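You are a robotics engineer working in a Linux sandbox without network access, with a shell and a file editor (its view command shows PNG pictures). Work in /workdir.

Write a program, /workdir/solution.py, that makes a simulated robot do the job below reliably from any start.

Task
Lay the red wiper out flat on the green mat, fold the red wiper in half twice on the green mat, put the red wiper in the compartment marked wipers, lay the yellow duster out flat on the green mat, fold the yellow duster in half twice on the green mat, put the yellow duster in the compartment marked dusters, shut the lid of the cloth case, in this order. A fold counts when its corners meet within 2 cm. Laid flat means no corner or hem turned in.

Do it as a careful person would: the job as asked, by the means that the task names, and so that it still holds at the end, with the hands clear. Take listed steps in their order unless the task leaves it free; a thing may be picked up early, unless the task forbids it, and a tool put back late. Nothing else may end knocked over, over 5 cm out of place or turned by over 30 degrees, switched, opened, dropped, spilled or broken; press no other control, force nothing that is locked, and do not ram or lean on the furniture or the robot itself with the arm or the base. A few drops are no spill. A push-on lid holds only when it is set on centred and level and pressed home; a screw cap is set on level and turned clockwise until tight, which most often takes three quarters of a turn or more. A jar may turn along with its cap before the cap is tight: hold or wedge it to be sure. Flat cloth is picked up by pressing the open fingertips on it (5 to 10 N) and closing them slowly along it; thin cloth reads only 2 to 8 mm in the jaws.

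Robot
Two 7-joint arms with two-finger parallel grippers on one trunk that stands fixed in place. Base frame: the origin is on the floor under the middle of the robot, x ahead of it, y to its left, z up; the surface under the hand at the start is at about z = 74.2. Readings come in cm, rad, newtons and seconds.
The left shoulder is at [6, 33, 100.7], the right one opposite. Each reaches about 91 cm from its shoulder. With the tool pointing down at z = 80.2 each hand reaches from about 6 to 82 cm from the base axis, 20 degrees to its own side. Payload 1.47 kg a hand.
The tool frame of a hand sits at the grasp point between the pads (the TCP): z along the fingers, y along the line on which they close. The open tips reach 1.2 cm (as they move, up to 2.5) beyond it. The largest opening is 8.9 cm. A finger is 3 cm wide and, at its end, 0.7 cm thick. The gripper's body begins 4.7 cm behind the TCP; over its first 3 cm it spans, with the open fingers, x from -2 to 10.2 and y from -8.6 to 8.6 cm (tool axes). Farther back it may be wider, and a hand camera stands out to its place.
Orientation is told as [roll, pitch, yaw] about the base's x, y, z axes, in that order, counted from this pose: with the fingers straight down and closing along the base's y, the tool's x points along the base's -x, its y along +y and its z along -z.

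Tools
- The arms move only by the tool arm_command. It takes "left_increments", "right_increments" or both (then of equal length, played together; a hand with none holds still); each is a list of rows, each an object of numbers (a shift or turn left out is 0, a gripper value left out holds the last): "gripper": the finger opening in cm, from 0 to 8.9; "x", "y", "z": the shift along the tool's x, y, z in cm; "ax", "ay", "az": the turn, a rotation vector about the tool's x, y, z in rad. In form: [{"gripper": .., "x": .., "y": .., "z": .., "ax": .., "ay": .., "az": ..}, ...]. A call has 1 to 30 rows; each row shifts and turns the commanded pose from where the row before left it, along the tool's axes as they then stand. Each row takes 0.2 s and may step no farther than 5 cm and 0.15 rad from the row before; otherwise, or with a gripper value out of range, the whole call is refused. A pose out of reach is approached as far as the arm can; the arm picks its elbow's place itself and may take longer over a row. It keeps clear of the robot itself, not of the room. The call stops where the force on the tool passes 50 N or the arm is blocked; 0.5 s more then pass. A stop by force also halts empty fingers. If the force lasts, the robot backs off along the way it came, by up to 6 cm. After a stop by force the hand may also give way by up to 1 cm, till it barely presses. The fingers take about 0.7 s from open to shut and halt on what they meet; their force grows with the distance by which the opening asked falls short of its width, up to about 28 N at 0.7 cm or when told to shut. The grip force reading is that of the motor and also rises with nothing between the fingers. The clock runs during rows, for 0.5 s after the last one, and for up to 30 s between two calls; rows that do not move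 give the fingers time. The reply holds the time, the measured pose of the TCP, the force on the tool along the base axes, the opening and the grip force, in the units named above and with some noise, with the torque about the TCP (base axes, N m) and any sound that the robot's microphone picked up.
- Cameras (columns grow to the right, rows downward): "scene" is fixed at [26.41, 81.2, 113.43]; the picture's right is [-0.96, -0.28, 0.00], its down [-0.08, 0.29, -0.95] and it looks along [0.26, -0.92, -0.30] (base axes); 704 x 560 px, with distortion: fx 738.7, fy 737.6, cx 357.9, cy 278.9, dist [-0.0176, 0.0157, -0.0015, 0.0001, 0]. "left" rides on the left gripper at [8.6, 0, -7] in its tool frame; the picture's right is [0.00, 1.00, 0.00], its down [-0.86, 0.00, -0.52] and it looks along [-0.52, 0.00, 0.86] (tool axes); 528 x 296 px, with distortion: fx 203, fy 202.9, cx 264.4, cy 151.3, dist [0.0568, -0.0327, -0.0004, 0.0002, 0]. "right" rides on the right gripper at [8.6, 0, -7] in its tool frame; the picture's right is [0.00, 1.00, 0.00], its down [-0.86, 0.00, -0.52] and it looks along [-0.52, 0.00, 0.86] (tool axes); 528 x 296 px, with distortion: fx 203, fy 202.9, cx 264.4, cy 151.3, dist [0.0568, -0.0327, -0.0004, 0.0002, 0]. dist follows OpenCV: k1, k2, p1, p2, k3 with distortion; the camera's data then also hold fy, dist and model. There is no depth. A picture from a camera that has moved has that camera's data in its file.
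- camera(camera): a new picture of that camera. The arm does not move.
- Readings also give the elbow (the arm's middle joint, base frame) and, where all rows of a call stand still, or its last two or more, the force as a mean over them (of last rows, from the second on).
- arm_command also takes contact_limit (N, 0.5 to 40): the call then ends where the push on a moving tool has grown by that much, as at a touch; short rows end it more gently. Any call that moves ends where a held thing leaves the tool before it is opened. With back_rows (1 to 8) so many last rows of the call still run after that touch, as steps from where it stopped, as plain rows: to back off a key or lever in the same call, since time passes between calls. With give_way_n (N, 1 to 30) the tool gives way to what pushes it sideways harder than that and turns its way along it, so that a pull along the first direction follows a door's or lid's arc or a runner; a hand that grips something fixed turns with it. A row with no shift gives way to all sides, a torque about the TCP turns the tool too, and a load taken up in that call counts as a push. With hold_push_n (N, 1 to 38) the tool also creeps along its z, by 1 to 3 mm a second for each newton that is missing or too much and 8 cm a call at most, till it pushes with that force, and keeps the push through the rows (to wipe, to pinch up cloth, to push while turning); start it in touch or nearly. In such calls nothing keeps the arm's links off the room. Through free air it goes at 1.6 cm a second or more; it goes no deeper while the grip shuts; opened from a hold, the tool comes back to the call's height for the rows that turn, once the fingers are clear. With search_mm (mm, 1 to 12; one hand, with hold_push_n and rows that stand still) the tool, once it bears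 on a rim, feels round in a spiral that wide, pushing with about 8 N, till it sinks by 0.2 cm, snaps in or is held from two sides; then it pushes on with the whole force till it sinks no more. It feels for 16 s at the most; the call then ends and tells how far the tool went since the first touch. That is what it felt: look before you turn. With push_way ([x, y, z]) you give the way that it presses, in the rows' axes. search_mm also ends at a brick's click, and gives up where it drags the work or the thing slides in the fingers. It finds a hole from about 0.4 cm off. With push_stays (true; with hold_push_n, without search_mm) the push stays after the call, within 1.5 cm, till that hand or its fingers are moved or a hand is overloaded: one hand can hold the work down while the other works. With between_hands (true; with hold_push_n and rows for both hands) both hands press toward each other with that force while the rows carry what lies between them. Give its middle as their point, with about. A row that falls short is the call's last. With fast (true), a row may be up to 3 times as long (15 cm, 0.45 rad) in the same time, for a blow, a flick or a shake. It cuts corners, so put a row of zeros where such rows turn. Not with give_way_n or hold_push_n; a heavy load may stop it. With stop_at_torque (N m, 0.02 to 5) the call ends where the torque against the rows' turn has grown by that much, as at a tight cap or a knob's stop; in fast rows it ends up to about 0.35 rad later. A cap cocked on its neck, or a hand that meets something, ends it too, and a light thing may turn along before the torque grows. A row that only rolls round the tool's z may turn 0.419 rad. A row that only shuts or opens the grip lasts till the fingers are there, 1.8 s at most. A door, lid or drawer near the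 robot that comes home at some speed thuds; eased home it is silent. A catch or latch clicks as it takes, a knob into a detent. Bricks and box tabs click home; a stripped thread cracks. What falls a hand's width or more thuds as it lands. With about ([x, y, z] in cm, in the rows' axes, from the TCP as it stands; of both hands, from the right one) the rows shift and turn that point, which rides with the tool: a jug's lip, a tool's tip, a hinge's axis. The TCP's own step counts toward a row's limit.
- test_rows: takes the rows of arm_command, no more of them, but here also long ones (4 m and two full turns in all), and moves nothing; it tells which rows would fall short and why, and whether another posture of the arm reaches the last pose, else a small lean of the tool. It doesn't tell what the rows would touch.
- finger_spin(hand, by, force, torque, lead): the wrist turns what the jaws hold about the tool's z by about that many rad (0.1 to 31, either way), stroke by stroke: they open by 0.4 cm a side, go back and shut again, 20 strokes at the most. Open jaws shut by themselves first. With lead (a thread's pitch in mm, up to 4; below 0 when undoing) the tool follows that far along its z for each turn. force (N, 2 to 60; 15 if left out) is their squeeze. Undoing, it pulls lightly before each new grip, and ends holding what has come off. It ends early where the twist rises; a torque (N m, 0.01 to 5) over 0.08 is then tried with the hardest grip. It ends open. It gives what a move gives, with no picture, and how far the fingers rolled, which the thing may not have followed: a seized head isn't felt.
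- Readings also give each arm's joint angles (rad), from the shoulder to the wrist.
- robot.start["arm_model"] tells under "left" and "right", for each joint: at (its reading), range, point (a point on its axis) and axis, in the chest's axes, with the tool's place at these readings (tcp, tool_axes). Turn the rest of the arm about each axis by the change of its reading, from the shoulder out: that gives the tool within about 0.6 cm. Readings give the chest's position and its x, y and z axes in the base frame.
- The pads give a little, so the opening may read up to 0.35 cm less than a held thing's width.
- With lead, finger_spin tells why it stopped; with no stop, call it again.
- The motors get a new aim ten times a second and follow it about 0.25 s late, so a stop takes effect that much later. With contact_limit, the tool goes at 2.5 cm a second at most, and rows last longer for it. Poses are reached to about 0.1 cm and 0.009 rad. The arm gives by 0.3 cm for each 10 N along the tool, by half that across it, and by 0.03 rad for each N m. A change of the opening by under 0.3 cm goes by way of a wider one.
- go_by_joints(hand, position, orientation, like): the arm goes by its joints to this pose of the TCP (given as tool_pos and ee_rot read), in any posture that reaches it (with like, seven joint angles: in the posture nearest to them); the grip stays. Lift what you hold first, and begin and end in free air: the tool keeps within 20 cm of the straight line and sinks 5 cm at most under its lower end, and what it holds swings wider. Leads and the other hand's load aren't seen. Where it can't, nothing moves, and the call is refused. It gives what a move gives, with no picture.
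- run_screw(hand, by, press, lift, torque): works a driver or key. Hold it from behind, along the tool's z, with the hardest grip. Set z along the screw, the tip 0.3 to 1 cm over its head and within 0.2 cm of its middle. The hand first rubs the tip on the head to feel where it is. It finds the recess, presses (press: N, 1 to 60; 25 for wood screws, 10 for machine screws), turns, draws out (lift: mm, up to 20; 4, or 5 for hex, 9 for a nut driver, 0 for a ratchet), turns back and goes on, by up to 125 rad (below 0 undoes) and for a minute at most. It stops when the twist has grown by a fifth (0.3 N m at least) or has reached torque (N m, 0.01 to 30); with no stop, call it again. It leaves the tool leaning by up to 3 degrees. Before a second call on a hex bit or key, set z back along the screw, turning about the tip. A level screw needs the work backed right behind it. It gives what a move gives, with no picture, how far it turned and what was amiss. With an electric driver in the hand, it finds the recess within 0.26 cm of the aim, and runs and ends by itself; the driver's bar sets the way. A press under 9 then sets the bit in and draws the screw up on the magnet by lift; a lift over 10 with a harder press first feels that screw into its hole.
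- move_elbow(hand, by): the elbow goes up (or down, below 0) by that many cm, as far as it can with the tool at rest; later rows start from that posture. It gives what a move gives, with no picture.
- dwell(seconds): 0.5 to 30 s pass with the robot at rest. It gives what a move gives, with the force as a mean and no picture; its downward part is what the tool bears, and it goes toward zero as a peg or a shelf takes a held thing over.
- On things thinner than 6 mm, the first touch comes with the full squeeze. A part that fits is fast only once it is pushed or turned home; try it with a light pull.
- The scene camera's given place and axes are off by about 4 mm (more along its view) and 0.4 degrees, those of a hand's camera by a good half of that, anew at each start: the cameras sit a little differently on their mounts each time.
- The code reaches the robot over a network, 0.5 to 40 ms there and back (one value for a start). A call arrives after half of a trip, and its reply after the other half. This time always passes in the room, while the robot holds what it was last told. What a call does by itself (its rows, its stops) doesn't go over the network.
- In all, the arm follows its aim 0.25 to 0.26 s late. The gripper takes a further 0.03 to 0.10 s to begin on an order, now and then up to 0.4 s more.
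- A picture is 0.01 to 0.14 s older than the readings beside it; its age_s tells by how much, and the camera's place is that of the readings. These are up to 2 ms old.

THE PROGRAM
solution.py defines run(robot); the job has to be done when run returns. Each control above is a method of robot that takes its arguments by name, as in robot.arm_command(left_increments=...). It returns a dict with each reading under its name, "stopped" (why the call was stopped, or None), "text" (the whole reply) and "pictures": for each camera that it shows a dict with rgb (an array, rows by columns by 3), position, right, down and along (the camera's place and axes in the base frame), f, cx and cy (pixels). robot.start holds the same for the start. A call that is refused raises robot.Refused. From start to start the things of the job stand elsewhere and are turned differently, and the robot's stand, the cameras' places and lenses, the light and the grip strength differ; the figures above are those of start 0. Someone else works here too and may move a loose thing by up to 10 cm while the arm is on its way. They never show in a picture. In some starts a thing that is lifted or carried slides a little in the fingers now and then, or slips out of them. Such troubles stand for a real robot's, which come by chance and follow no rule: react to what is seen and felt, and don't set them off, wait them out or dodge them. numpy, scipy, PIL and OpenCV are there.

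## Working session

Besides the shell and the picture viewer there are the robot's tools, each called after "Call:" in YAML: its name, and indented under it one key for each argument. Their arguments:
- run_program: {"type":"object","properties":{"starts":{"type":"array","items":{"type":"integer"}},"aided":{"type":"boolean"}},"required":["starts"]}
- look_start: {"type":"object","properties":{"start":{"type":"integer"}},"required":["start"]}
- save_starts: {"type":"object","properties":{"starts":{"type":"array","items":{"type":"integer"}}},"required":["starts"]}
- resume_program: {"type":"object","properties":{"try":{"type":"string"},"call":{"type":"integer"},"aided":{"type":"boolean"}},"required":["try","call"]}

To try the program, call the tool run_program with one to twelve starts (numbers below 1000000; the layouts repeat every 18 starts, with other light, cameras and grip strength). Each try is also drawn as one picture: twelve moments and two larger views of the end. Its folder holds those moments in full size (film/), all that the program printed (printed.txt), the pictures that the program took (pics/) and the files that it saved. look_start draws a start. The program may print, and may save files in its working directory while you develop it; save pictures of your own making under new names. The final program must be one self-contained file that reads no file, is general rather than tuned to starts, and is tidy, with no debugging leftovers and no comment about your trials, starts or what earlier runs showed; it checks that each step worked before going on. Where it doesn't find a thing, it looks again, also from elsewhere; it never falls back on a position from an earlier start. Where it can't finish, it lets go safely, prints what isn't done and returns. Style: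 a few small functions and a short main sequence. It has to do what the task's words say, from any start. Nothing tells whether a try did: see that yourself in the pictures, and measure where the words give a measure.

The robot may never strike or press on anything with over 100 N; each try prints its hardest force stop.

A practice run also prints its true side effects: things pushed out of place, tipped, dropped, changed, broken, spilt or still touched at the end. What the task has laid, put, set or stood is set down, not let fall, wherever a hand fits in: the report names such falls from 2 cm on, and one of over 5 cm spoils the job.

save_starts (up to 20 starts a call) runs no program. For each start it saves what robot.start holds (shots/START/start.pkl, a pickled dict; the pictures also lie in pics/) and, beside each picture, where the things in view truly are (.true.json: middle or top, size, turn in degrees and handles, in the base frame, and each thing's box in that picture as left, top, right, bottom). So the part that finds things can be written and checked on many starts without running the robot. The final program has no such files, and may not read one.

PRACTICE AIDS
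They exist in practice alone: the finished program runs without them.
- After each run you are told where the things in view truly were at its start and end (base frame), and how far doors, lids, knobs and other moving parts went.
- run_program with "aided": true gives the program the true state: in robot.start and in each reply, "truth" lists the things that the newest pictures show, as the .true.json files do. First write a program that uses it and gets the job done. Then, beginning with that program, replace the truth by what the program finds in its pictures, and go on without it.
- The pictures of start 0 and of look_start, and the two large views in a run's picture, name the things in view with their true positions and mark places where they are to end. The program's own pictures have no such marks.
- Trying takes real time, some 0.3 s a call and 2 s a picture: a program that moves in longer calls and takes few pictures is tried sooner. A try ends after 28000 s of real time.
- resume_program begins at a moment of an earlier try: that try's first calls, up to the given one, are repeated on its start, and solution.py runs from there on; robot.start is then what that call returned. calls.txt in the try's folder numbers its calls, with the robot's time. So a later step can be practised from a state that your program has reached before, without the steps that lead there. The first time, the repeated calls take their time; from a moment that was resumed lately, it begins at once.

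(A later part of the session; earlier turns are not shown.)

View /workdir/dev/m.png

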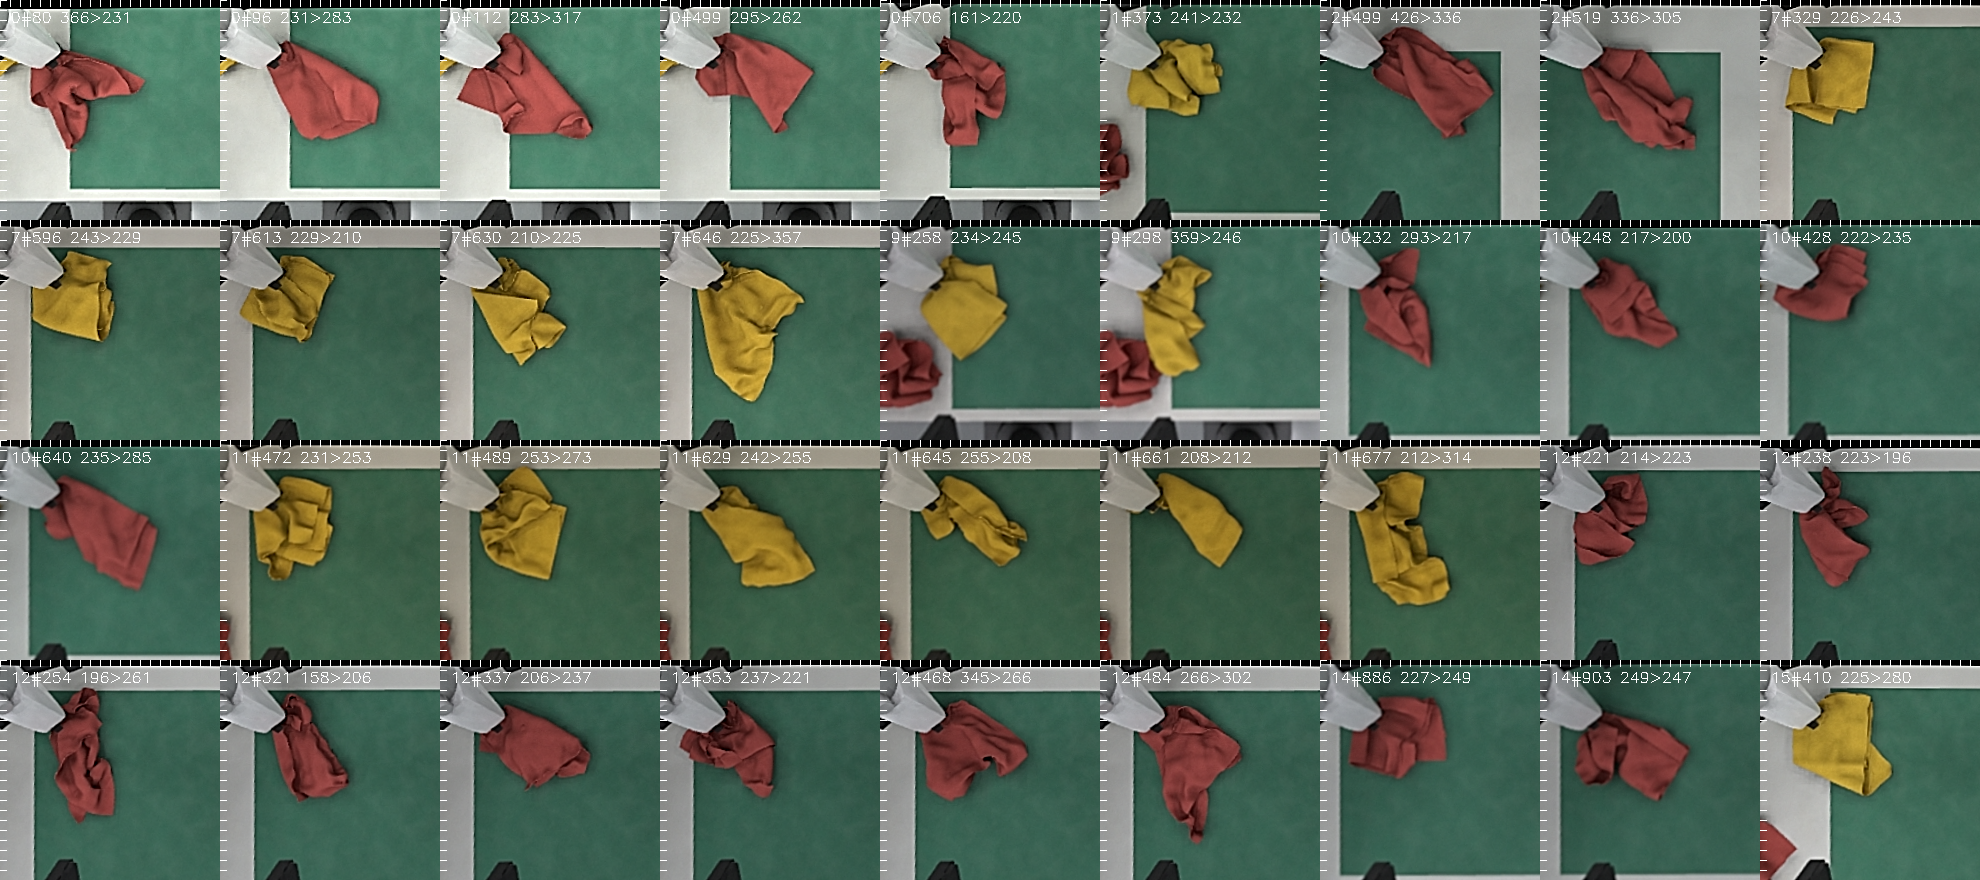

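```bash
cd /workdir; wc -l src/*.py dev/x3.py; cat src/a_core.py
```

```text
  337 src/a_core.py
  220 src/b_case.py
  577 src/c_cloth.py
   57 src/spy.py
   60 dev/x3.py
 1251 total
"""Lays out, folds and stows the red wiper and the yellow duster, and shuts the cloth case.

The case is parked beside the mat while a cloth is worked on, fetched for loading, and put back at the end.
Each fold is made by pinching the cloth's midline at both ends, letting the halves hang and laying them down.
Lengths are in cm, angles in rad, forces in N.
"""
import time
from collections import namedtuple
from contextlib import suppress
from itertools import product

import cv2
import numpy as np
from scipy.ndimage import gaussian_filter, gaussian_filter1d, minimum_filter1d
from scipy.optimize import least_squares, minimize
from scipy.spatial.distance import cdist
from scipy.spatial.transform import Rotation

HANDS = ("left", "right")
SHOULDER = {"left": np.array([6.0, 33.0, 100.7]), "right": np.array([6.0, -33.0, 100.7])}
REST = {"left": np.array([48.0, 50.0]), "right": np.array([48.0, -52.0])}
LEAST_TURN = {"left": -0.2, "right": 0.3}   # where each wrist's full circle begins, from the arm's own direction
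TOOL_DOWN = np.diag([-1.0, 1.0, -1.0])
TABLE = 74.2          # height of the work surface
TIP = 2.5             # the shut fingertips reach this far beyond the TCP
LOW = TABLE + 14      # TCP height that clears cloth
CLEAR = TABLE + 34    # TCP height that clears the open lid
CELL = 0.2            # size of a cell of the table maps
ORIGIN = np.array([10.0, -95.0])
MAP_SHAPE = (500, 880)
LOOKOUTS = np.array([[64.0, -5], [64, -35], [55, 30], [45, -55], [40, -10], [50, 55]])

Corner = namedtuple("Corner", "point inward angle")
Grasp = namedtuple("Grasp", "pose side")   # side: the sign of the tool's y toward the finger that moves, 0 for both


class Trouble(Exception):
    """A step has failed and can be tried again."""


# ---------------------------------------------------------------- geometry

def unit(v):
    return np.asarray(v, float) / max(np.linalg.norm(v), 1e-9)


def cross(a, b):
    return a[..., 0] * b[..., 1] - a[..., 1] * b[..., 0]


def way(angle):
    return np.array([np.cos(angle), np.sin(angle)])


def leftward(v):
    return np.array([-v[1], v[0]])


def bearing(v):
    return float(np.arctan2(v[1], v[0]))


def wrapped(angle):
    return (angle + np.pi) % (2 * np.pi) - np.pi


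def level(points, z):
    """Points of the table's plan, put at a height."""
    return np.concatenate([points, np.full((*points.shape[:-1], 1), z)], -1)


def pose(xy, z, heading, lean=(0.0, 0.0)):
    """A hand's pose: the TCP, the way its camera faces, and the way (and angle) its fingers lean."""
    return np.array([xy[0], xy[1], z, heading, lean[0], lean[1]], float)


def shifted(p, xy=(0.0, 0.0), z=0.0):
    return p + pose(xy, z, 0)


def axes(p):
    return (Rotation.from_rotvec([p[5], -p[4], 0]) * Rotation.from_euler("z", p[3])).as_matrix() @ TOOL_DOWN


def pose_of(place, frame, rough_heading):
    """The pose with these tool axes, its heading counted so that it lies near a rough one."""
    lean = unit(frame[:2, 2]) * np.arccos(np.clip(-frame[2, 2], -1, 1))
    upright = Rotation.from_rotvec([-lean[1], lean[0], 0]).as_matrix() @ frame
    return pose(place, place[2], rough_heading + wrapped(bearing(-upright[:2, 0]) - rough_heading), lean)


def tips(opening):
    """How far the fingertips reach beyond the TCP."""
    return 5.5 * np.cos(np.arcsin(opening / 11 - 0.149)) - 3.0


def outward(hand, xy):
    return unit(np.asarray(xy)[:2] - SHOULDER[hand][:2])


def twist(hand, p):
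    """How far the wrist is turned from the middle of its range."""
    return p[3] - bearing(outward(hand, p)) - LEAST_TURN[hand] - np.pi


def aim(hand, xy, z, heading, lean=(0.0, 0.0)):
    """A pose with its heading counted so that it lies within the wrist's range."""
    p = pose(xy, z, heading, lean)
    p[3] += wrapped(twist(hand, p)) - twist(hand, p)
    return p


def stretch(hand, p):
    """Distance from the shoulder to the wrist; the arm spans 64.8 cm."""
    along, to_shoulder = axes(p)[:, 2], SHOULDER[hand] - p[:3]
    wrist = p[:3] - 24.7 * along + 7.6 * unit(to_shoulder - along * (to_shoulder @ along))
    return np.linalg.norm(wrist - SHOULDER[hand])


def within_reach(hand, p):
    """The pose, turned no farther than the wrist allows and leaning as little as the arm's length demands."""
    p = p.copy()
    p[3] += np.clip(twist(hand, p), -3.0, 3.0) - twist(hand, p)
    for _ in range(40):
        if stretch(hand, p) > (63.6 if p[2] < LOW else 62.5):
            p[4:] += 0.025 * outward(hand, p)
    return p


def cheapest(options):
    """The (cost, choice) with the least cost."""
    return min(options, key=lambda option: option[0], default=(np.inf, None))


# ---------------------------------------------------------------- seeing

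def to_cells(xy):
    return (np.asarray(xy) - ORIGIN) / CELL


def from_cells(cells):
    return np.asarray(cells) * CELL + ORIGIN


def opened(mask, size):
    return cv2.morphologyEx(mask.astype(np.uint8), cv2.MORPH_OPEN, np.ones((size, size)))


def grown(mask, size):
    return cv2.dilate(mask.astype(np.uint8), np.ones((size, size))) > 0


def remounted(camera, error):
    """A camera's data after a small turn about its own axes and a shift along them."""
    names = ("right", "down", "along")
    frame = np.array([camera[name] for name in names])
    turned = Rotation.from_rotvec(error[:3]).as_matrix().T @ frame
    return {**camera, **dict(zip(names, turned)), "position": camera["position"] + error[3:] @ frame}


def on_plane(camera, pixels, z):
    """The points of the level plane at height z that show at these pixels."""
    lens = np.array([[camera["f"], 0, camera["cx"]], [0, camera["fy"], camera["cy"]], [0, 0, 1]])
    rays = cv2.undistortPoints(np.float64(pixels)[:, None], lens, np.float64(camera["dist"]))[:, 0]
    rays = rays @ [camera["right"], camera["down"]] + camera["along"]
    return camera["position"][:2] + rays[:, :2] * (z - camera["position"][2]) / np.minimum(rays[:, 2:], -0.05)


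class View:
    """One picture of a hand's camera, sorted into colours, with the camera's geometry."""

    def __init__(self, picture):
        self.camera = dict(picture)
        self.rgb = rgb = cv2.GaussianBlur(np.asarray(picture["rgb"], np.float32), (3, 3), 0.6) + 4
        warm, cool = np.log(rgb[..., 0] / rgb[..., 1]), np.log(rgb[..., 2] / rgb[..., 1])
        pale = (np.hypot(warm, cool) < 0.22) & (rgb.min(-1) > 110)
        if pale.sum() > 2000:
            warm, cool = warm - np.median(warm[pale]), cool - np.median(cool[pale])
        self.colour = {"red": (warm > 0.27) & (cool > -0.45) & (warm > -1.2 * cool),
                       "yellow": (cool < -0.6) & (warm > -0.25) & (warm < 0.5),
                       "green": (warm < -0.25) & (cool > -0.5) & (cool < -0.03),
                       "blue": (cool - warm > 0.18) & (cool > 0) & (warm < 0) & (rgb[..., 0] < 105),
                       "pale": (np.hypot(warm, cool) < 0.15) & (rgb.min(-1) > 80)}
        _, parts = cv2.connectedComponents(opened((rgb.max(-1) < 95) & (np.hypot(warm, cool) < 0.17), 5))
        self.clear = ~grown(np.isin(parts, parts[-3][parts[-3] > 0]), 9)   # not hidden by the fingers

    def pixels(self, points):
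        """Where points show in the picture, and whether the lens takes them in at all."""
        c = self.camera
        d = np.asarray(points, np.float32) - np.float32(c["position"])
        depth = np.maximum(d @ np.float32(c["along"]), 0.01)
        x, y = d @ np.float32(c["right"]) / depth, d @ np.float32(c["down"]) / depth
        k1, k2, p1, p2, k3 = map(float, c["dist"])
        r2 = np.minimum(x * x + y * y, 2.4)
        bend = 1 + r2 * (k1 + r2 * (k2 + r2 * k3))
        u = c["f"] * (x * bend + 2 * p1 * x * y + p2 * (r2 + 2 * x * x)) + c["cx"]
        v = c["fy"] * (y * bend + p1 * (r2 + 2 * y * y) + 2 * p2 * x * y) + c["cy"]
        return np.stack([u, v], -1).astype(np.float32), r2 < 2.4

    def sample(self, image, points):
        """An image of this camera, read off at a grid of points in the room."""
        uv, seen = self.pixels(points)
        uv[~seen] = -9
        return cv2.remap(np.float32(image), uv, None, cv2.INTER_LINEAR)

    def from_above(self, image, z=TABLE):
        """An image of this camera, laid on the level plane at height z as a table map."""
        return self.sample(image, level(from_cells(np.moveaxis(np.indices(MAP_SHAPE), 0, -1)), z))


# ---------------------------------------------------------------- moving

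def row_between(a, b, grip=None):
    frame = axes(a)
    step = [*(frame.T @ (b[:3] - a[:3])), *Rotation.from_matrix(frame.T @ axes(b)).as_rotvec()]
    row = dict(zip(("x", "y", "z", "ax", "ay", "az"), map(float, step)))
    return row if grip is None else {**row, "gripper": float(grip)}


def resting(hand):
    return aim(hand, REST[hand], CLEAR + 2, np.pi)


def route(here, goal, height):
    """The poses by which a hand gets to a goal, keeping above a height on its way across."""
    floor = max(height, goal[2]) if np.linalg.norm(goal[:2] - here[:2]) > 3 else goal[2]
    return [shifted(here, z=max(floor - here[2], 0)), shifted(goal, z=floor - goal[2]), goal]


class Rig:
    """The two arms, moved through poses given in the base frame."""

    def __init__(self, robot):
        self.robot = robot
        self.state = robot.start
        self.mounts = {h: np.zeros(6) for h in HANDS}   # how each camera sits, against its given place

    def where(self, hand):
        place = np.array(self.state[hand + "_tool_pos"], float)
        frame = Rotation.from_euler("xyz", self.state[hand + "_ee_rot"]).as_matrix() @ TOOL_DOWN
        roll = self.state[hand + "_joint angles"][6] * (1 if hand == "left" else -1)
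        return pose_of(place, frame, bearing(outward(hand, place)) + np.pi + roll)

    def opening(self, hand):
        return self.state[hand + "_gripper_width"]

    def holds(self, hand):
        return 0.1 < self.opening(hand) < 1.6

    def command(self, rows, **options):
        """Runs rows; tells whether they ran to their end, which only an expected touch may prevent."""
        self.state = self.robot.arm_command(**{h + "_increments": r for h, r in rows.items()}, **options)
        if self.state["stopped"] and "contact_limit" not in options:
            raise Trouble(f"a move was stopped ({self.state['stopped']})")
        return not self.state["stopped"]

    def move(self, paths, speed=23.0, grip=None, **options):
        """Moves the hands together through their lists of poses; tells whether they got to the end."""
        knots = {h: np.vstack([self.where(h)] + [within_reach(h, p) for p in path]) for h, path in paths.items()}
        legs = np.abs(np.diff(np.stack(list(knots.values())), axis=1))
        beats = np.maximum(np.linalg.norm(legs[..., :3], axis=-1) / (0.2 * speed),
                           (legs[..., 3] + np.linalg.norm(legs[..., 4:], axis=-1)) / 0.145).max(0)
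        clock = np.concatenate([[0], np.cumsum(np.maximum(np.ceil(beats - 0.01), 1))])
        for first in range(0, int(clock[-1]), 30):
            ticks = np.arange(first, min(first + 30, clock[-1]) + 1)
            tracks = {h: np.stack([np.interp(ticks, clock, k) for k in knot.T], 1) for h, knot in knots.items()}
            if not self.command({h: [row_between(a, b, grip) for a, b in zip(t, t[1:])] for h, t in tracks.items()}, **options):
                return False
            for hand, track in tracks.items():
                miss = self.where(hand) - track[-1]
                if np.linalg.norm(miss[:3]) > 1.5 or abs(miss[3]) > 0.3:
                    raise Trouble(f"the {hand} arm fell short")
        return True

    def rise(self, hands, by, speed=23.0, **options):
        return self.move({h: [shifted(self.where(h), z=by)] for h in hands}, speed, **options)

    def grip(self, hands, opening):
        self.command({h: [{"gripper": opening}] for h in hands})

    def travel(self, goals, height=LOW, grip=None):
        """Moves hands to their goals, keeping above a height. A hand that has no goal and holds nothing goes to rest."""
        idle = {h: resting(h) for h in HANDS if not self.holds(h)}
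        self.move({h: route(self.where(h), goal, height) for h, goal in {**idle, **goals}.items()}, grip=grip)

    def look(self, hand):
        time.sleep(0.3)
        return View(remounted(self.robot.camera(camera=hand)["pictures"][hand], self.mounts[hand]))

    def look_down(self, xy, distance, height=LOW, heading=np.pi):
        """Brings a hand's camera over a spot of the table and takes a picture."""
        eye = "left" if xy[1] > 16 else "right"
        for hand in HANDS:
            if abs(self.state[hand + "_joint angles"][0]) > 1.1 and not self.holds(hand):
                self.travel({})
                self.straighten(hand)
        self.travel({eye: aim(eye, xy + 5.7 * way(heading), TABLE + distance - 9.5, heading, -0.35 * way(heading))}, height)
        if self.opening(eye) < 8:
            self.grip([eye], 8.9)
        return self.look(eye)

    def straighten(self, hand):
        """Brings a resting arm whose shoulder has wound itself up back to the plain elbow-up posture."""
        joints = self.state[hand + "_joint angles"]
        if abs(joints[0]) > 0.8:
            with suppress(self.robot.Refused):
                self.state = self.robot.go_by_joints(hand=hand, position=self.state[hand + "_tool_pos"],
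                                                     orientation=self.state[hand + "_ee_rot"], like=[0, 0.3, 0, 1.5, 0, 1.3, joints[6]])

    def retreat(self):
        """Sets down whatever the hands hold, lets go and takes both hands to rest."""
        holders = [h for h in HANDS if self.holds(h)]
        with suppress(Trouble):
            if holders:
                self.rise(holders, min(0, TABLE + 4.2 - min(self.where(h)[2] for h in holders)), contact_limit=14)
        with suppress(Trouble):
            self.command({h: [{"gripper": float(np.clip(self.opening(h), 2.5, 8.9))}] for h in HANDS})
        for sidestep, hand in product((0, 8), sorted(HANDS, key=lambda h: -self.where(h)[2])):
            with suppress(Trouble):
                here = self.where(hand)
                if np.linalg.norm(here - resting(hand)) > 2:
                    self.move({hand: route(shifted(here, sidestep * unit([55, 0] - here[:2])), resting(hand), CLEAR)})
                self.straighten(hand)


def persist(rig, step, *arguments, tries=4):
    """Does a step, and begins it again when it fails."""
    for left in reversed(range(tries)):
        try:
            return step(rig, *arguments)
        except Trouble as trouble:
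            if not left:
                raise
            print(f"{step.__name__}: {trouble}; trying again")
            rig.retreat()
```

```bash
cd /workdir; sed -n 1,420p src/c_cloth.py
```

```text
# ---------------------------------------------------------------- cloth: seeing

SIDE = 29.5   # a cloth's side
FLAT = 1.0    # the greatest flaw of a cloth that counts as flat
X, Y = np.eye(2)


def silhouette(view, colour):
    """The pixels of the largest patch of a colour, and its border to a fraction of a pixel."""
    _, parts, stats, _ = cv2.connectedComponentsWithStats(opened(view.colour[colour], 3))
    patch = parts == 1 + np.argmax(np.r_[stats[1:, cv2.CC_STAT_AREA], 0])
    if patch.sum() < 300:
        return patch, np.zeros((1, 2))
    tint = view.rgb[..., 0] - view.rgb[..., 1 if colour == "red" else 2]
    tint = np.where(grown(~patch, 3), tint / max(np.median(tint[patch]), 1) * grown(patch, 5), 1)
    fine = np.uint8(cv2.resize(np.float32(tint), None, fx=4, fy=4) > 0.3)
    return patch, (max(cv2.findContours(fine, cv2.RETR_EXTERNAL, cv2.CHAIN_APPROX_NONE)[0], key=len)[:, 0] - 1.5) / 4


class Outline:
    """The outline of a cloth, seen from above."""

    STEP = 0.25

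    def __init__(self, view, colour, z):
        patch, border = silhouette(view, colour)
        edge = gaussian_filter1d(on_plane(view.camera, border, z), 2.0, axis=0, mode="wrap")
        moments = cv2.moments(np.float32(edge))
        self.area = moments["m00"]
        self.middle = np.array([moments["m10"], moments["m01"]]) / max(self.area, 1)
        self.found = 100 < self.area < 1400 and np.abs(self.middle - [55, 0]).max() < 80
        self.whole = not (grown(patch, 5) & ~np.pad(view.clear[1:-1, 1:-1], 1)).any()
        if self.found:
            run = np.concatenate([[0], np.cumsum(np.linalg.norm(np.diff(edge, axis=0), axis=1))])
            self.edge = np.stack([np.interp(np.arange(0, run[-1], self.STEP), run, e) for e in edge.T], 1)
            self.cover = cv2.fillPoly(np.zeros(MAP_SHAPE, np.uint8), [np.int32(to_cells(self.edge)[:, ::-1] + 0.5)], 1) > 0

    def bends(self, arm):
        """For each point of the outline, the inner angle between the points an arm's length away, and the way that halves it."""
        before, after = (np.roll(self.edge, sign * int(arm / self.STEP), 0) - self.edge for sign in (1, -1))
        sense = np.sign(cross(self.edge, np.roll(self.edge, -1, 0)).sum())
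        angle = np.arctan2(sense * cross(after, before), (after * before).sum(1)) % (2 * np.pi)
        return angle, way(np.arctan2(after[:, 1], after[:, 0]) + sense * angle / 2).T

    def corners(self, widest=2.65):
        """The places where the outline juts out."""
        angle, inward = self.bends(4.0)
        sharpest = (angle == minimum_filter1d(angle, 17, mode="wrap")) & (angle < widest)
        return [Corner(self.edge[i], inward[i], angle[i]) for i in np.flatnonzero(sharpest)]

    def inward(self, a, b):
        """The direction into the cloth, square to the line from a to b."""
        return leftward(unit(b - a)) * np.sign(cross(b - a, self.middle - a))

    def straying(self, a, b):
        """How far the cloth stands out beyond the line from a to b, plus how far its edge falls short of it."""
        out = (a - self.edge) @ self.inward(a, b)
        slot = np.int32(((self.edge - a) @ unit(b - a)) // 2)
        short = [-out[slot == s].max() for s in range(int(np.linalg.norm(b - a) // 2)) if (slot == s).any()]
        return out.max() + np.mean(np.maximum(short, 0))

    def frame(self):
        """Where the corners would be if the middle parts of the four sides ran on straight."""
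        box, lines = np.array(cv2.boxPoints(cv2.minAreaRect(np.float32(self.edge))), float), []
        for a, b in zip(box, np.roll(box, -1, 0)):
            share, off = (self.edge - a) @ (b - a) / ((b - a) @ (b - a)), np.abs(cross(unit(b - a), self.edge - a))
            near = self.edge[(abs(share - 0.5) < 0.3) & (off < 4)]
            fit = cv2.fitLine(np.float32(near if len(near) > 5 else [a, b]), cv2.DIST_HUBER, 0, 0.01, 0.01).ravel()
            lines.append((fit[2:], fit[:2]))
        return np.array([p + u * cross(q - p, v) / cross(u, v) for (p, u), (q, v) in zip(lines, np.roll(lines, 1, 0))], float)

    def ends(self, direction):
        """The frame's corners: the two that lie toward a direction, then the other two; the left one first."""
        frame = self.frame()
        frame = frame[np.argsort(-frame @ direction)]
        return np.array([pair[np.argsort(-cross(direction, pair))] for pair in (frame[:2], frame[2:])])

    def threads(self, direction, inset=2.0):
        """The lines over the cloth that run a little inside its left and its right side, each from its front end to its rear."""
        lines = []
        for (front, rear), side in zip(self.ends(direction).swapaxes(0, 1), (1, -1)):
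            along = unit(front - rear)
            start = rear - side * inset * leftward(along)
            reach = ((self.edge - start) @ along)[np.abs(cross(along, self.edge - start)) < 0.25]
            lines.append(start + np.outer([reach.max(), reach.min()] if len(reach) else [0, 0], along))
        return np.array(lines)

    def lengths(self, direction, inset=2.0):
        return np.linalg.norm(np.diff(self.threads(direction, inset), axis=1)[:, 0], axis=1)

    def shortages(self, direction):
        """By how much the cloth is too short along a direction, on ten threads from its left side to its right."""
        lengths = np.array([self.lengths(direction, inset) for inset in np.linspace(2.2, 13.3, 5)])
        return SIDE - np.r_[lengths[:, 0], lengths[::-1, 1]]

    def flaw(self):
        """By how much the cloth is too short in the worst place, or a hem is turned in."""
        frame = self.frame()
        hems = frame + np.linspace(0.1, 0.9, 15)[:, None, None] * (np.roll(frame, -1, 0) - frame)
        dent = np.linalg.norm(hems[..., None, :] - self.edge, axis=-1).min(-1).max()
        return max(dent - 0.6, self.shortages(X).max(), self.shortages(Y).max())

    def blunt_corners(self):
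        """Those of the frame's corners at which the cloth has no sharp tip."""
        angle = self.bends(1.75)[0]
        return [p for p in self.frame() if angle[np.linalg.norm(self.edge - p, axis=1) < 3].min(initial=np.pi) > 2.13]

    def overhang(self, mat):
        return np.abs(self.edge - mat).max() - MAT_HALF

    def lies_flat(self, mat):
        return self.flaw() < FLAT and not self.blunt_corners() and self.overhang(mat) < 1

    def covers(self, points):
        return self.cover[tuple(np.moveaxis(np.int32(np.clip(to_cells(points) + 0.5, 0, np.array(MAP_SHAPE) - 1)), -1, 0))]

    def seat(self, tip, inward, opening):
        """The spot nearest to a tip where both open fingertips, closing inward, stand on the cloth."""
        turn = np.array([inward, leftward(inward)])
        spots = tip + np.stack(np.meshgrid(np.arange(0, 8, 0.2), np.arange(-5, 5, 0.2)), -1).reshape(-1, 2) @ turn
        sole = np.array([[opening / 2 + out, side] for out in (0.3, 0.9) for side in np.linspace(-1.5, 1.5, 7)])
        shares = [self.covers(spots[:, None] + sign * sole @ turn).mean(1) for sign in (1, -1)]
        return spots[np.argmin(np.linalg.norm(spots - tip, axis=1) + 50 * np.maximum(0.8 - np.minimum(*shares), 0))]


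def find_cloth(rig, colour, spot, distance, height=LOW, z=TABLE + 0.3):
    """A cloth's whole outline; it is sought at a spot first, then all over the table."""
    for place, away in [(spot, distance)] + [(p, 54) for p in LOOKOUTS]:
        cloth = Outline(rig.look_down(place, away, height), colour, z)
        if cloth.found and not cloth.whole:
            cloth = Outline(rig.look_down(cloth.middle + [3, 0], min(away + 12, 56), CLEAR), colour, z)
        if cloth.found:
            return cloth
        height = CLEAR
    raise Trouble(f"the {colour} cloth is not to be seen")


def find_hems(view, colour, spot, inward):
    """How far inward of a spot a strip's edge lies, and how much of its lower layer shows: the upper hem draws a dark line on it."""
    depth, t = np.arange(-3, 7, 0.05), np.arange(-2, 2, 0.1)
    points = level(spot + depth[:, None, None] * inward + t[:, None] * leftward(inward), TABLE + 0.3)
    edge = np.median(depth[(view.sample(view.colour[colour], points) > 0.5).argmax(0)])
    if abs(edge) > 2.5:
        raise Trouble("the strip's edge is not where it was seen")
    dip = gaussian_filter(np.log(view.sample(view.rgb[..., 0], points) + 1), (3, 3), order=(2, 0)) * 9
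    dip[(depth < edge + 0.7) | (depth > edge + 3.6)] = 0
    lined = dip.max(0) > 0.02
    return edge, np.percentile(depth[dip.argmax(0)][lined], 35) + 0.15 - edge if lined.mean() > 0.5 else 0.0


# ---------------------------------------------------------------- cloth: handling

PINCH_Z = TABLE + TIP + 0.3
PINCH = 4.4   # the opening from which cloth is pinched
PRESS = 8.5   # the force with which the fingertips take hold of flat cloth


def clearance(left, right):
    """The gap between the two arms, or between the two hands with their cameras, seen from above."""
    arms = [np.linspace(SHOULDER[hand][:2], p[:2], 25) for hand, p in zip(HANDS, (left, right))]
    hands = [p[:2] + np.array([[-9, 0], [-5, 0], [2.5, 0], [0, 5], [0, -5]]) @ [way(p[3]), leftward(way(p[3]))] for p in (left, right)]
    return min(cdist(*arms).min() - 12, cdist(*hands).min() - 7)


def grasps_at(hand, xy, inward):
    """The grasps in which a hand can pinch at a spot with its jaws along a direction, the easier one first."""
    grasps = [Grasp(aim(hand, xy, PINCH_Z, bearing(inward) + side * np.pi / 2), side) for side in (1, -1)]
    return sorted((g for g in grasps if abs(twist(hand, g.pose)) < 2.7 and 20.5 < stretch(hand, g.pose) < 65.5),
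                  key=lambda g: abs(twist(hand, g.pose)))


def best_pair(lefts, rights):
    """The cost of the most comfortable pair of grasps for the two hands, and that pair."""
    pairs = [(max(0, 6 - gap) ** 2 / 8 + 0.15 * (abs(twist("left", a.pose)) + abs(twist("right", b.pose))), {"left": a, "right": b})
             for a in lefts for b in rights for gap in [clearance(a.pose, b.pose)] if gap > 1.5 and a.pose[1] > b.pose[1] - 12]
    return cheapest(pairs)


def hover(rig, poses, opening, above=3.5, height=LOW):
    rig.travel({h: shifted(p, z=above) for h, p in poses.items()}, height, grip=opening)


def descend(rig, poses):
    """Brings hovering hands straight over their poses, then down to them or till they touch."""
    rig.move({h: [shifted(p, z=min(1.5, rig.where(h)[2] - p[2]))] for h, p in poses.items()}, 10)
    rig.move({h: [p] for h, p in poses.items()}, contact_limit=8)


def stroke(rig, grasps, first, last, force):
    """Opens or shuts the fingers slowly while they press on the cloth."""
    widths = np.linspace(first, last, int(abs(last - first) / 0.4) + 1)
    rig.command({h: [{}] * 4 + [{"gripper": float(b), "y": float(g.side * (b - a) / 2), "z": float(tips(a) - tips(b))}
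                                for a, b in zip(widths, widths[1:])] for h, g in grasps.items()}, hold_push_n=force)


def slide(rig, poses, shift, force):
    """Presses the fingertips on the cloth and draws its top layer along."""
    descend(rig, poses)
    steps = int(np.linalg.norm(shift) / 0.5) + 1
    rig.command({h: [{}] * 4 + [row_between(p, shifted(p, shift / steps))] * steps + [{}] for h, p in poses.items()}, hold_push_n=force)


def check_hold(rig, hands):
    if not all(map(rig.holds, hands)):
        raise Trouble("a hand has no cloth")


def pinch(rig, grasps, opening=PINCH):
    """Pinches up the cloth under hovering hands."""
    descend(rig, {h: g.pose for h, g in grasps.items()})
    stroke(rig, grasps, opening, 0, PRESS)
    rig.grip(grasps, 0)
    rig.rise(grasps, 2.5, 5)
    check_hold(rig, grasps)


def pick(rig, grasps, opening=PINCH):
    hover(rig, {h: g.pose for h, g in grasps.items()}, opening, 6)
    pinch(rig, grasps, opening)


class Pair:
    """Both hands, moved as one with the cloth between them. Its angle is square to the line through the hands."""

    def __init__(self, rig):
        self.rig = rig
        self.poses = {h: rig.where(h) for h in HANDS}
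        gap = (self.poses["left"] - self.poses["right"])[:2]
        self.centre, self.span = self.poses["right"][:2] + gap / 2, np.linalg.norm(gap)
        self.angle = wrapped(bearing(gap) - np.pi / 2)

    def paths(self, stages, angle, span=None):
        """The hands' poses for stages (centre, height of the fingertips), at an angle or at a list of angles."""
        paths = {h: [] for h in HANDS}
        for (centre, height), angle in zip(stages, np.broadcast_to(angle, len(stages))):
            turn = np.array([way(angle - self.angle), leftward(way(angle - self.angle))])
            for hand, p in self.poses.items():
                xy = centre + (p[:2] - self.centre) @ turn * (span or self.span) / self.span
                paths[hand].append(pose(xy, TABLE + TIP + height, p[3] + angle - self.angle, p[4:] @ turn))
        return paths

    def carry(self, stages, angle, speed, span=None, **options):
        self.rig.move(self.paths(stages, angle, span), speed, grip=0, **options)
        check_hold(self.rig, HANDS)

    def bring(self, goal, angle, heights, speed):
        """Lifts the cloth to the first height, and turns it on its way to a goal, which it reaches at the second."""
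        shares = np.array([0, 0.33, 0.67, 1])
        self.carry([(self.centre + (goal - self.centre) * s, np.interp(s, [0, 0.5], heights)) for s in shares],
                   self.angle + (angle - self.angle) * shares, speed)

    def lay(self, goal, angle, sense, track, speed=9.0):
        """Lays the hanging halves down, trailing, along a track of (distance past the goal, height), and lets the fold tip over."""
        ahead = sense * way(angle)
        self.carry([(goal + past * ahead, height) for past, height in track], angle, speed)
        self.rig.grip(HANDS, 1.8)
        past, height = track[-1]
        self.rig.move(self.paths([(goal + (past + 2.2) * ahead, height + up) for up in (2.2, 10)], angle), 8)


# ---------------------------------------------------------------- laying out

def work_spot(mat, slack):
    """The place nearest to both arms among those within a slack of the mat's middle."""
    return np.clip([50.0, -2.0], mat - slack, mat + slack)


def fetch(rig, mat, cloth, z):
    """Lifts the cloth by its middle from where it lies, at a height, and sets it down on the mat."""
    hand = "left" if cloth.middle[1] > 0 else "right"
    grasp = Grasp(aim(hand, cloth.seat(cloth.middle, Y, PINCH), z, np.pi), 0)
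    hover(rig, {hand: grasp.pose}, PINCH, 7, CLEAR)
    rig.move({hand: [grasp.pose]}, contact_limit=6)
    stroke(rig, {hand: grasp}, PINCH, 0, PRESS)
    rig.grip([hand], 0)
    goal = pose(work_spot(mat + [0, 10], 5), TABLE + 4.5, grasp.pose[3])
    rig.move({hand: [shifted(grasp.pose, z=32), shifted(goal, z=30), shifted(goal, 8 * Y)]}, 15)
    rig.grip([hand], PINCH)


def open_up(rig, mat, colour, cloth, last_hold):
    """Draws the heap out over the mat by a tip, and takes a second hold at the widest point of its side."""
    corners = sorted(cloth.corners(), key=lambda c: 6 * abs(c.angle - np.pi / 2) - np.linalg.norm(c.point - last_hold))
    grasps = [g for c in corners for g in grasps_at("left", cloth.seat(c.point + 4.6 * c.inward, c.inward, 4.8), c.inward)
              if g.pose[0] + max(9, -12 * np.cos(g.pose[3])) < mat[0] + 33]
    if not grasps:
        fetch(rig, mat, cloth, PINCH_Z)
        raise Trouble("the cloth was out of the left hand's reach")
    first, direction = grasps[0], way(0.7)
    end = np.array([64.5, np.clip(mat[1] + 15, 9, 14)])
    last_hold[:] = first.pose[:2]
    pick(rig, {"left": first}, 4.8)
    last_hold[:] = end
    heading = bearing(direction) + np.pi / 2
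    track = [pose(end - 38 * s * direction, TABLE + TIP + 1.5 + 38.5 * s, heading) for s in (1, 0.75, 0.5, 0.25, 0)]
    rig.move({"left": [shifted(rig.where("left"), z=22)] + track}, 20, grip=0)
    check_hold(rig, ["left"])
    kite = Outline(rig.look_down(end - 20 * direction + [4, -10], 46), colour, TABLE + 0.3)
    options = []
    for corner in kite.corners(widest=2.8) if kite.found else []:
        apart, inward = np.linalg.norm(corner.point - end), kite.inward(corner.point, end)
        cost, pair = best_pair([Grasp(rig.where("left"), first.side)], grasps_at("right", kite.seat(corner.point, inward, PINCH), inward))
        if apart > 19 and pair:
            cost += abs(apart - 25) / 4 + 2 * abs(corner.angle - np.pi / 2) - abs(cross(direction, corner.point - end)) / 3
            options.append((cost, pair))
    if not options:
        raise Trouble("the cloth offers no second hold")
    pair = cheapest(options)[1]
    pick(rig, {"right": pair["right"]})
    return pair


def trailing_side(cloth, ahead, holds):
    """Grasps at the ends of the stretch of outline that looks most like a whole side and was laid down first."""
    corners, options = cloth.corners(), []
    rear = min([c.point @ ahead for c in corners], default=0)
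    for a, b in product(corners, corners):
        apart, behind = np.linalg.norm(a.point - b.point), a.point @ ahead - rear
        if 18 < apart < 1.2 * SIDE and behind <= min(b.point @ ahead - rear, 6):
            inward = cloth.inward(a.point, b.point)
            spots = [cloth.seat(c.point, inward, PINCH) for c in (a, b)]
            cost, pair = cheapest([best_pair(grasps_at("left", p, inward), grasps_at("right", q, inward)) for p, q in (spots, spots[::-1])])
            cost += (abs(apart - SIDE) + behind) / 4 + cloth.straying(a.point, b.point) / 2
            cost += 1.5 * abs(a.angle - np.pi / 2) + abs(b.angle - np.pi / 2) + any(np.linalg.norm(b.point - p) < 8 for p in holds)
            options.append((cost, pair))
    return cheapest(options)[1]


def lay_out(rig, mat, grasps, sense):
    """Lifts the cloth by both hands, pulls it taut and lays it down, drawing it along x; tells where the hands let go."""
    pair = Pair(rig)
    end = np.array([np.clip(mat[0] + sense * 18.5, 31, 70), work_spot(mat, 4.5)[1]])
    start = end - 31 * sense * X
    pair.bring(start, 0.0, (14, 34), 20)
    pair.carry([(start, 34)], 0.0, 2.5, max(pair.span, SIDE + 3), contact_limit=2.5)
    track = [(start + past * sense * X, height) for past, height in ((2, 27), (12, 18), (22, 9), (31, 0.7))]
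    pair.carry(track, 0.0, 20, Pair(rig).span - 0.6)
    holds = [rig.where(h)[:2] for h in HANDS]
    stroke(rig, grasps, 0.2, 6.0, 4.0)
    rig.rise(HANDS, 8)
    return holds


def drag(rig, cloth, direction, distance):
    """Presses on the cloth just inside one side and slides it that way, which draws out pleats and unrolls the opposite hem."""
    left, right = cloth.ends(direction)[0]
    along, opening = unit(left - right), 6.5
    if direction[0]:
        offsets = {"left": 9.3 * direction[0], "right": -9.3 * direction[0]}
    else:
        worst = np.average(np.linspace(12.5, -12.5, 10), weights=np.maximum(cloth.shortages(direction), 0.3) ** 2)
        offsets, opening = {"left" if direction[1] > 0 else "right": np.clip(worst, -7, 7)}, 8.4
    poses, inward = {}, leftward(along)
    for hand, offset in offsets.items():
        spot = (left + right) / 2 + offset * along - 2 * inward
        depth = max((cloth.seat(spot + finger * along, inward, 0) - spot) @ inward for finger in (opening / 2, -opening / 2))
        for grasp in grasps_at(hand, spot + (depth + 0.3) * inward, along)[:1]:
            poses[hand] = shifted(grasp.pose, z=tips(opening) - TIP)
    if len(poses) == len(offsets):
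        hover(rig, poses, opening, 5)
        slide(rig, poses, -distance * inward, PRESS)
        rig.rise(poses, 6, 10, grip=opening + 0.5)


def drag_wanted(cloth, mat, direction):
    """How far to drag the cloth in a direction to make it whole and bring it on the mat, as far as there is room."""
    bounds = np.clip(mat + [[-23, -29], [23, 22]], [26, -99], [74, 99])
    room = (bounds @ direction).max() - (cloth.edge @ direction).max()
    short, off_mat = cloth.shortages(direction).max(), ((mat - cloth.edge) @ direction).max() - MAT_HALF
    return min(room, 10, max((2 * short + 1.5) * (short >= FLAT), (off_mat + 2.5) * (off_mat > 0)))


def iron(rig, cloth, corner):
    """Pins the cloth near a corner with one finger and strokes the tip out with the other."""
    inward = unit(cloth.middle - corner)
    hands = HANDS if corner[1] > cloth.middle[1] else HANDS[::-1]
    for hand, grasp in [(h, g) for h in hands for g in grasps_at(h, corner + 4.2 * inward, inward)][:1]:
        hover(rig, {hand: grasp.pose}, 0.8, 5)
        descend(rig, {hand: grasp.pose})
        stroke(rig, {hand: grasp}, 0.8, 5.4, 5.0)
        rig.rise([hand], 6, 10)


def smooth_out(rig, mat, colour, spot, sense):
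    """Drags a cloth that has just been laid down by each side that needs it, and irons its corners; gives its outline."""
    cloth = find_cloth(rig, colour, spot, 44)
    sound = min(Y, -Y, key=lambda side: cloth.straying(*cloth.ends(side)[0]))
    for turn, direction in enumerate([-sense * X, sound, sense * X, -sound] * 2):
        if cloth.area < 690 or cloth.flaw() > np.interp(turn, [0, 4], [8, 2.5]):
            break
        distance = drag_wanted(cloth, mat, direction)
        if distance > 2:
            drag(rig, cloth, direction, distance)
            cloth = find_cloth(rig, colour, cloth.middle + distance * direction, 44)
    if cloth.flaw() < 2 * FLAT and cloth.blunt_corners():
        for corner in cloth.blunt_corners():
            iron(rig, cloth, corner)
        cloth = find_cloth(rig, colour, cloth.middle, 44)
    return cloth


def lay_flat(rig, mat, colour, spot):
    """Works the cloth till it is seen to lie flat on the mat, and gives its outline."""
    cloth = find_cloth(rig, colour, spot, 52, CLEAR)
    ahead, holds, last_hold = way(STRIP), [], cloth.middle.copy()
    for attempt in range(16):
        if cloth.lies_flat(mat):
            return cloth
        try:
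            spread = cloth.area > (700 if attempt % 6 == 5 else 380) and cloth.overhang(mat) < 12
            grasps, sense = trailing_side(cloth, ahead, holds) if spread else None, 1
            if grasps:
                pick(rig, grasps)
                left, right = (g.pose[:2] for g in grasps.values())
                sense = -1 if cross(left - right, cloth.middle - right) < 0 else 1
            else:
                grasps = open_up(rig, mat, colour, cloth, last_hold)
            holds, ahead = lay_out(rig, mat, grasps, sense), sense * X
            cloth = smooth_out(rig, mat, colour, np.mean(holds, 0) - 12 * ahead, sense)
        except Trouble as trouble:
```

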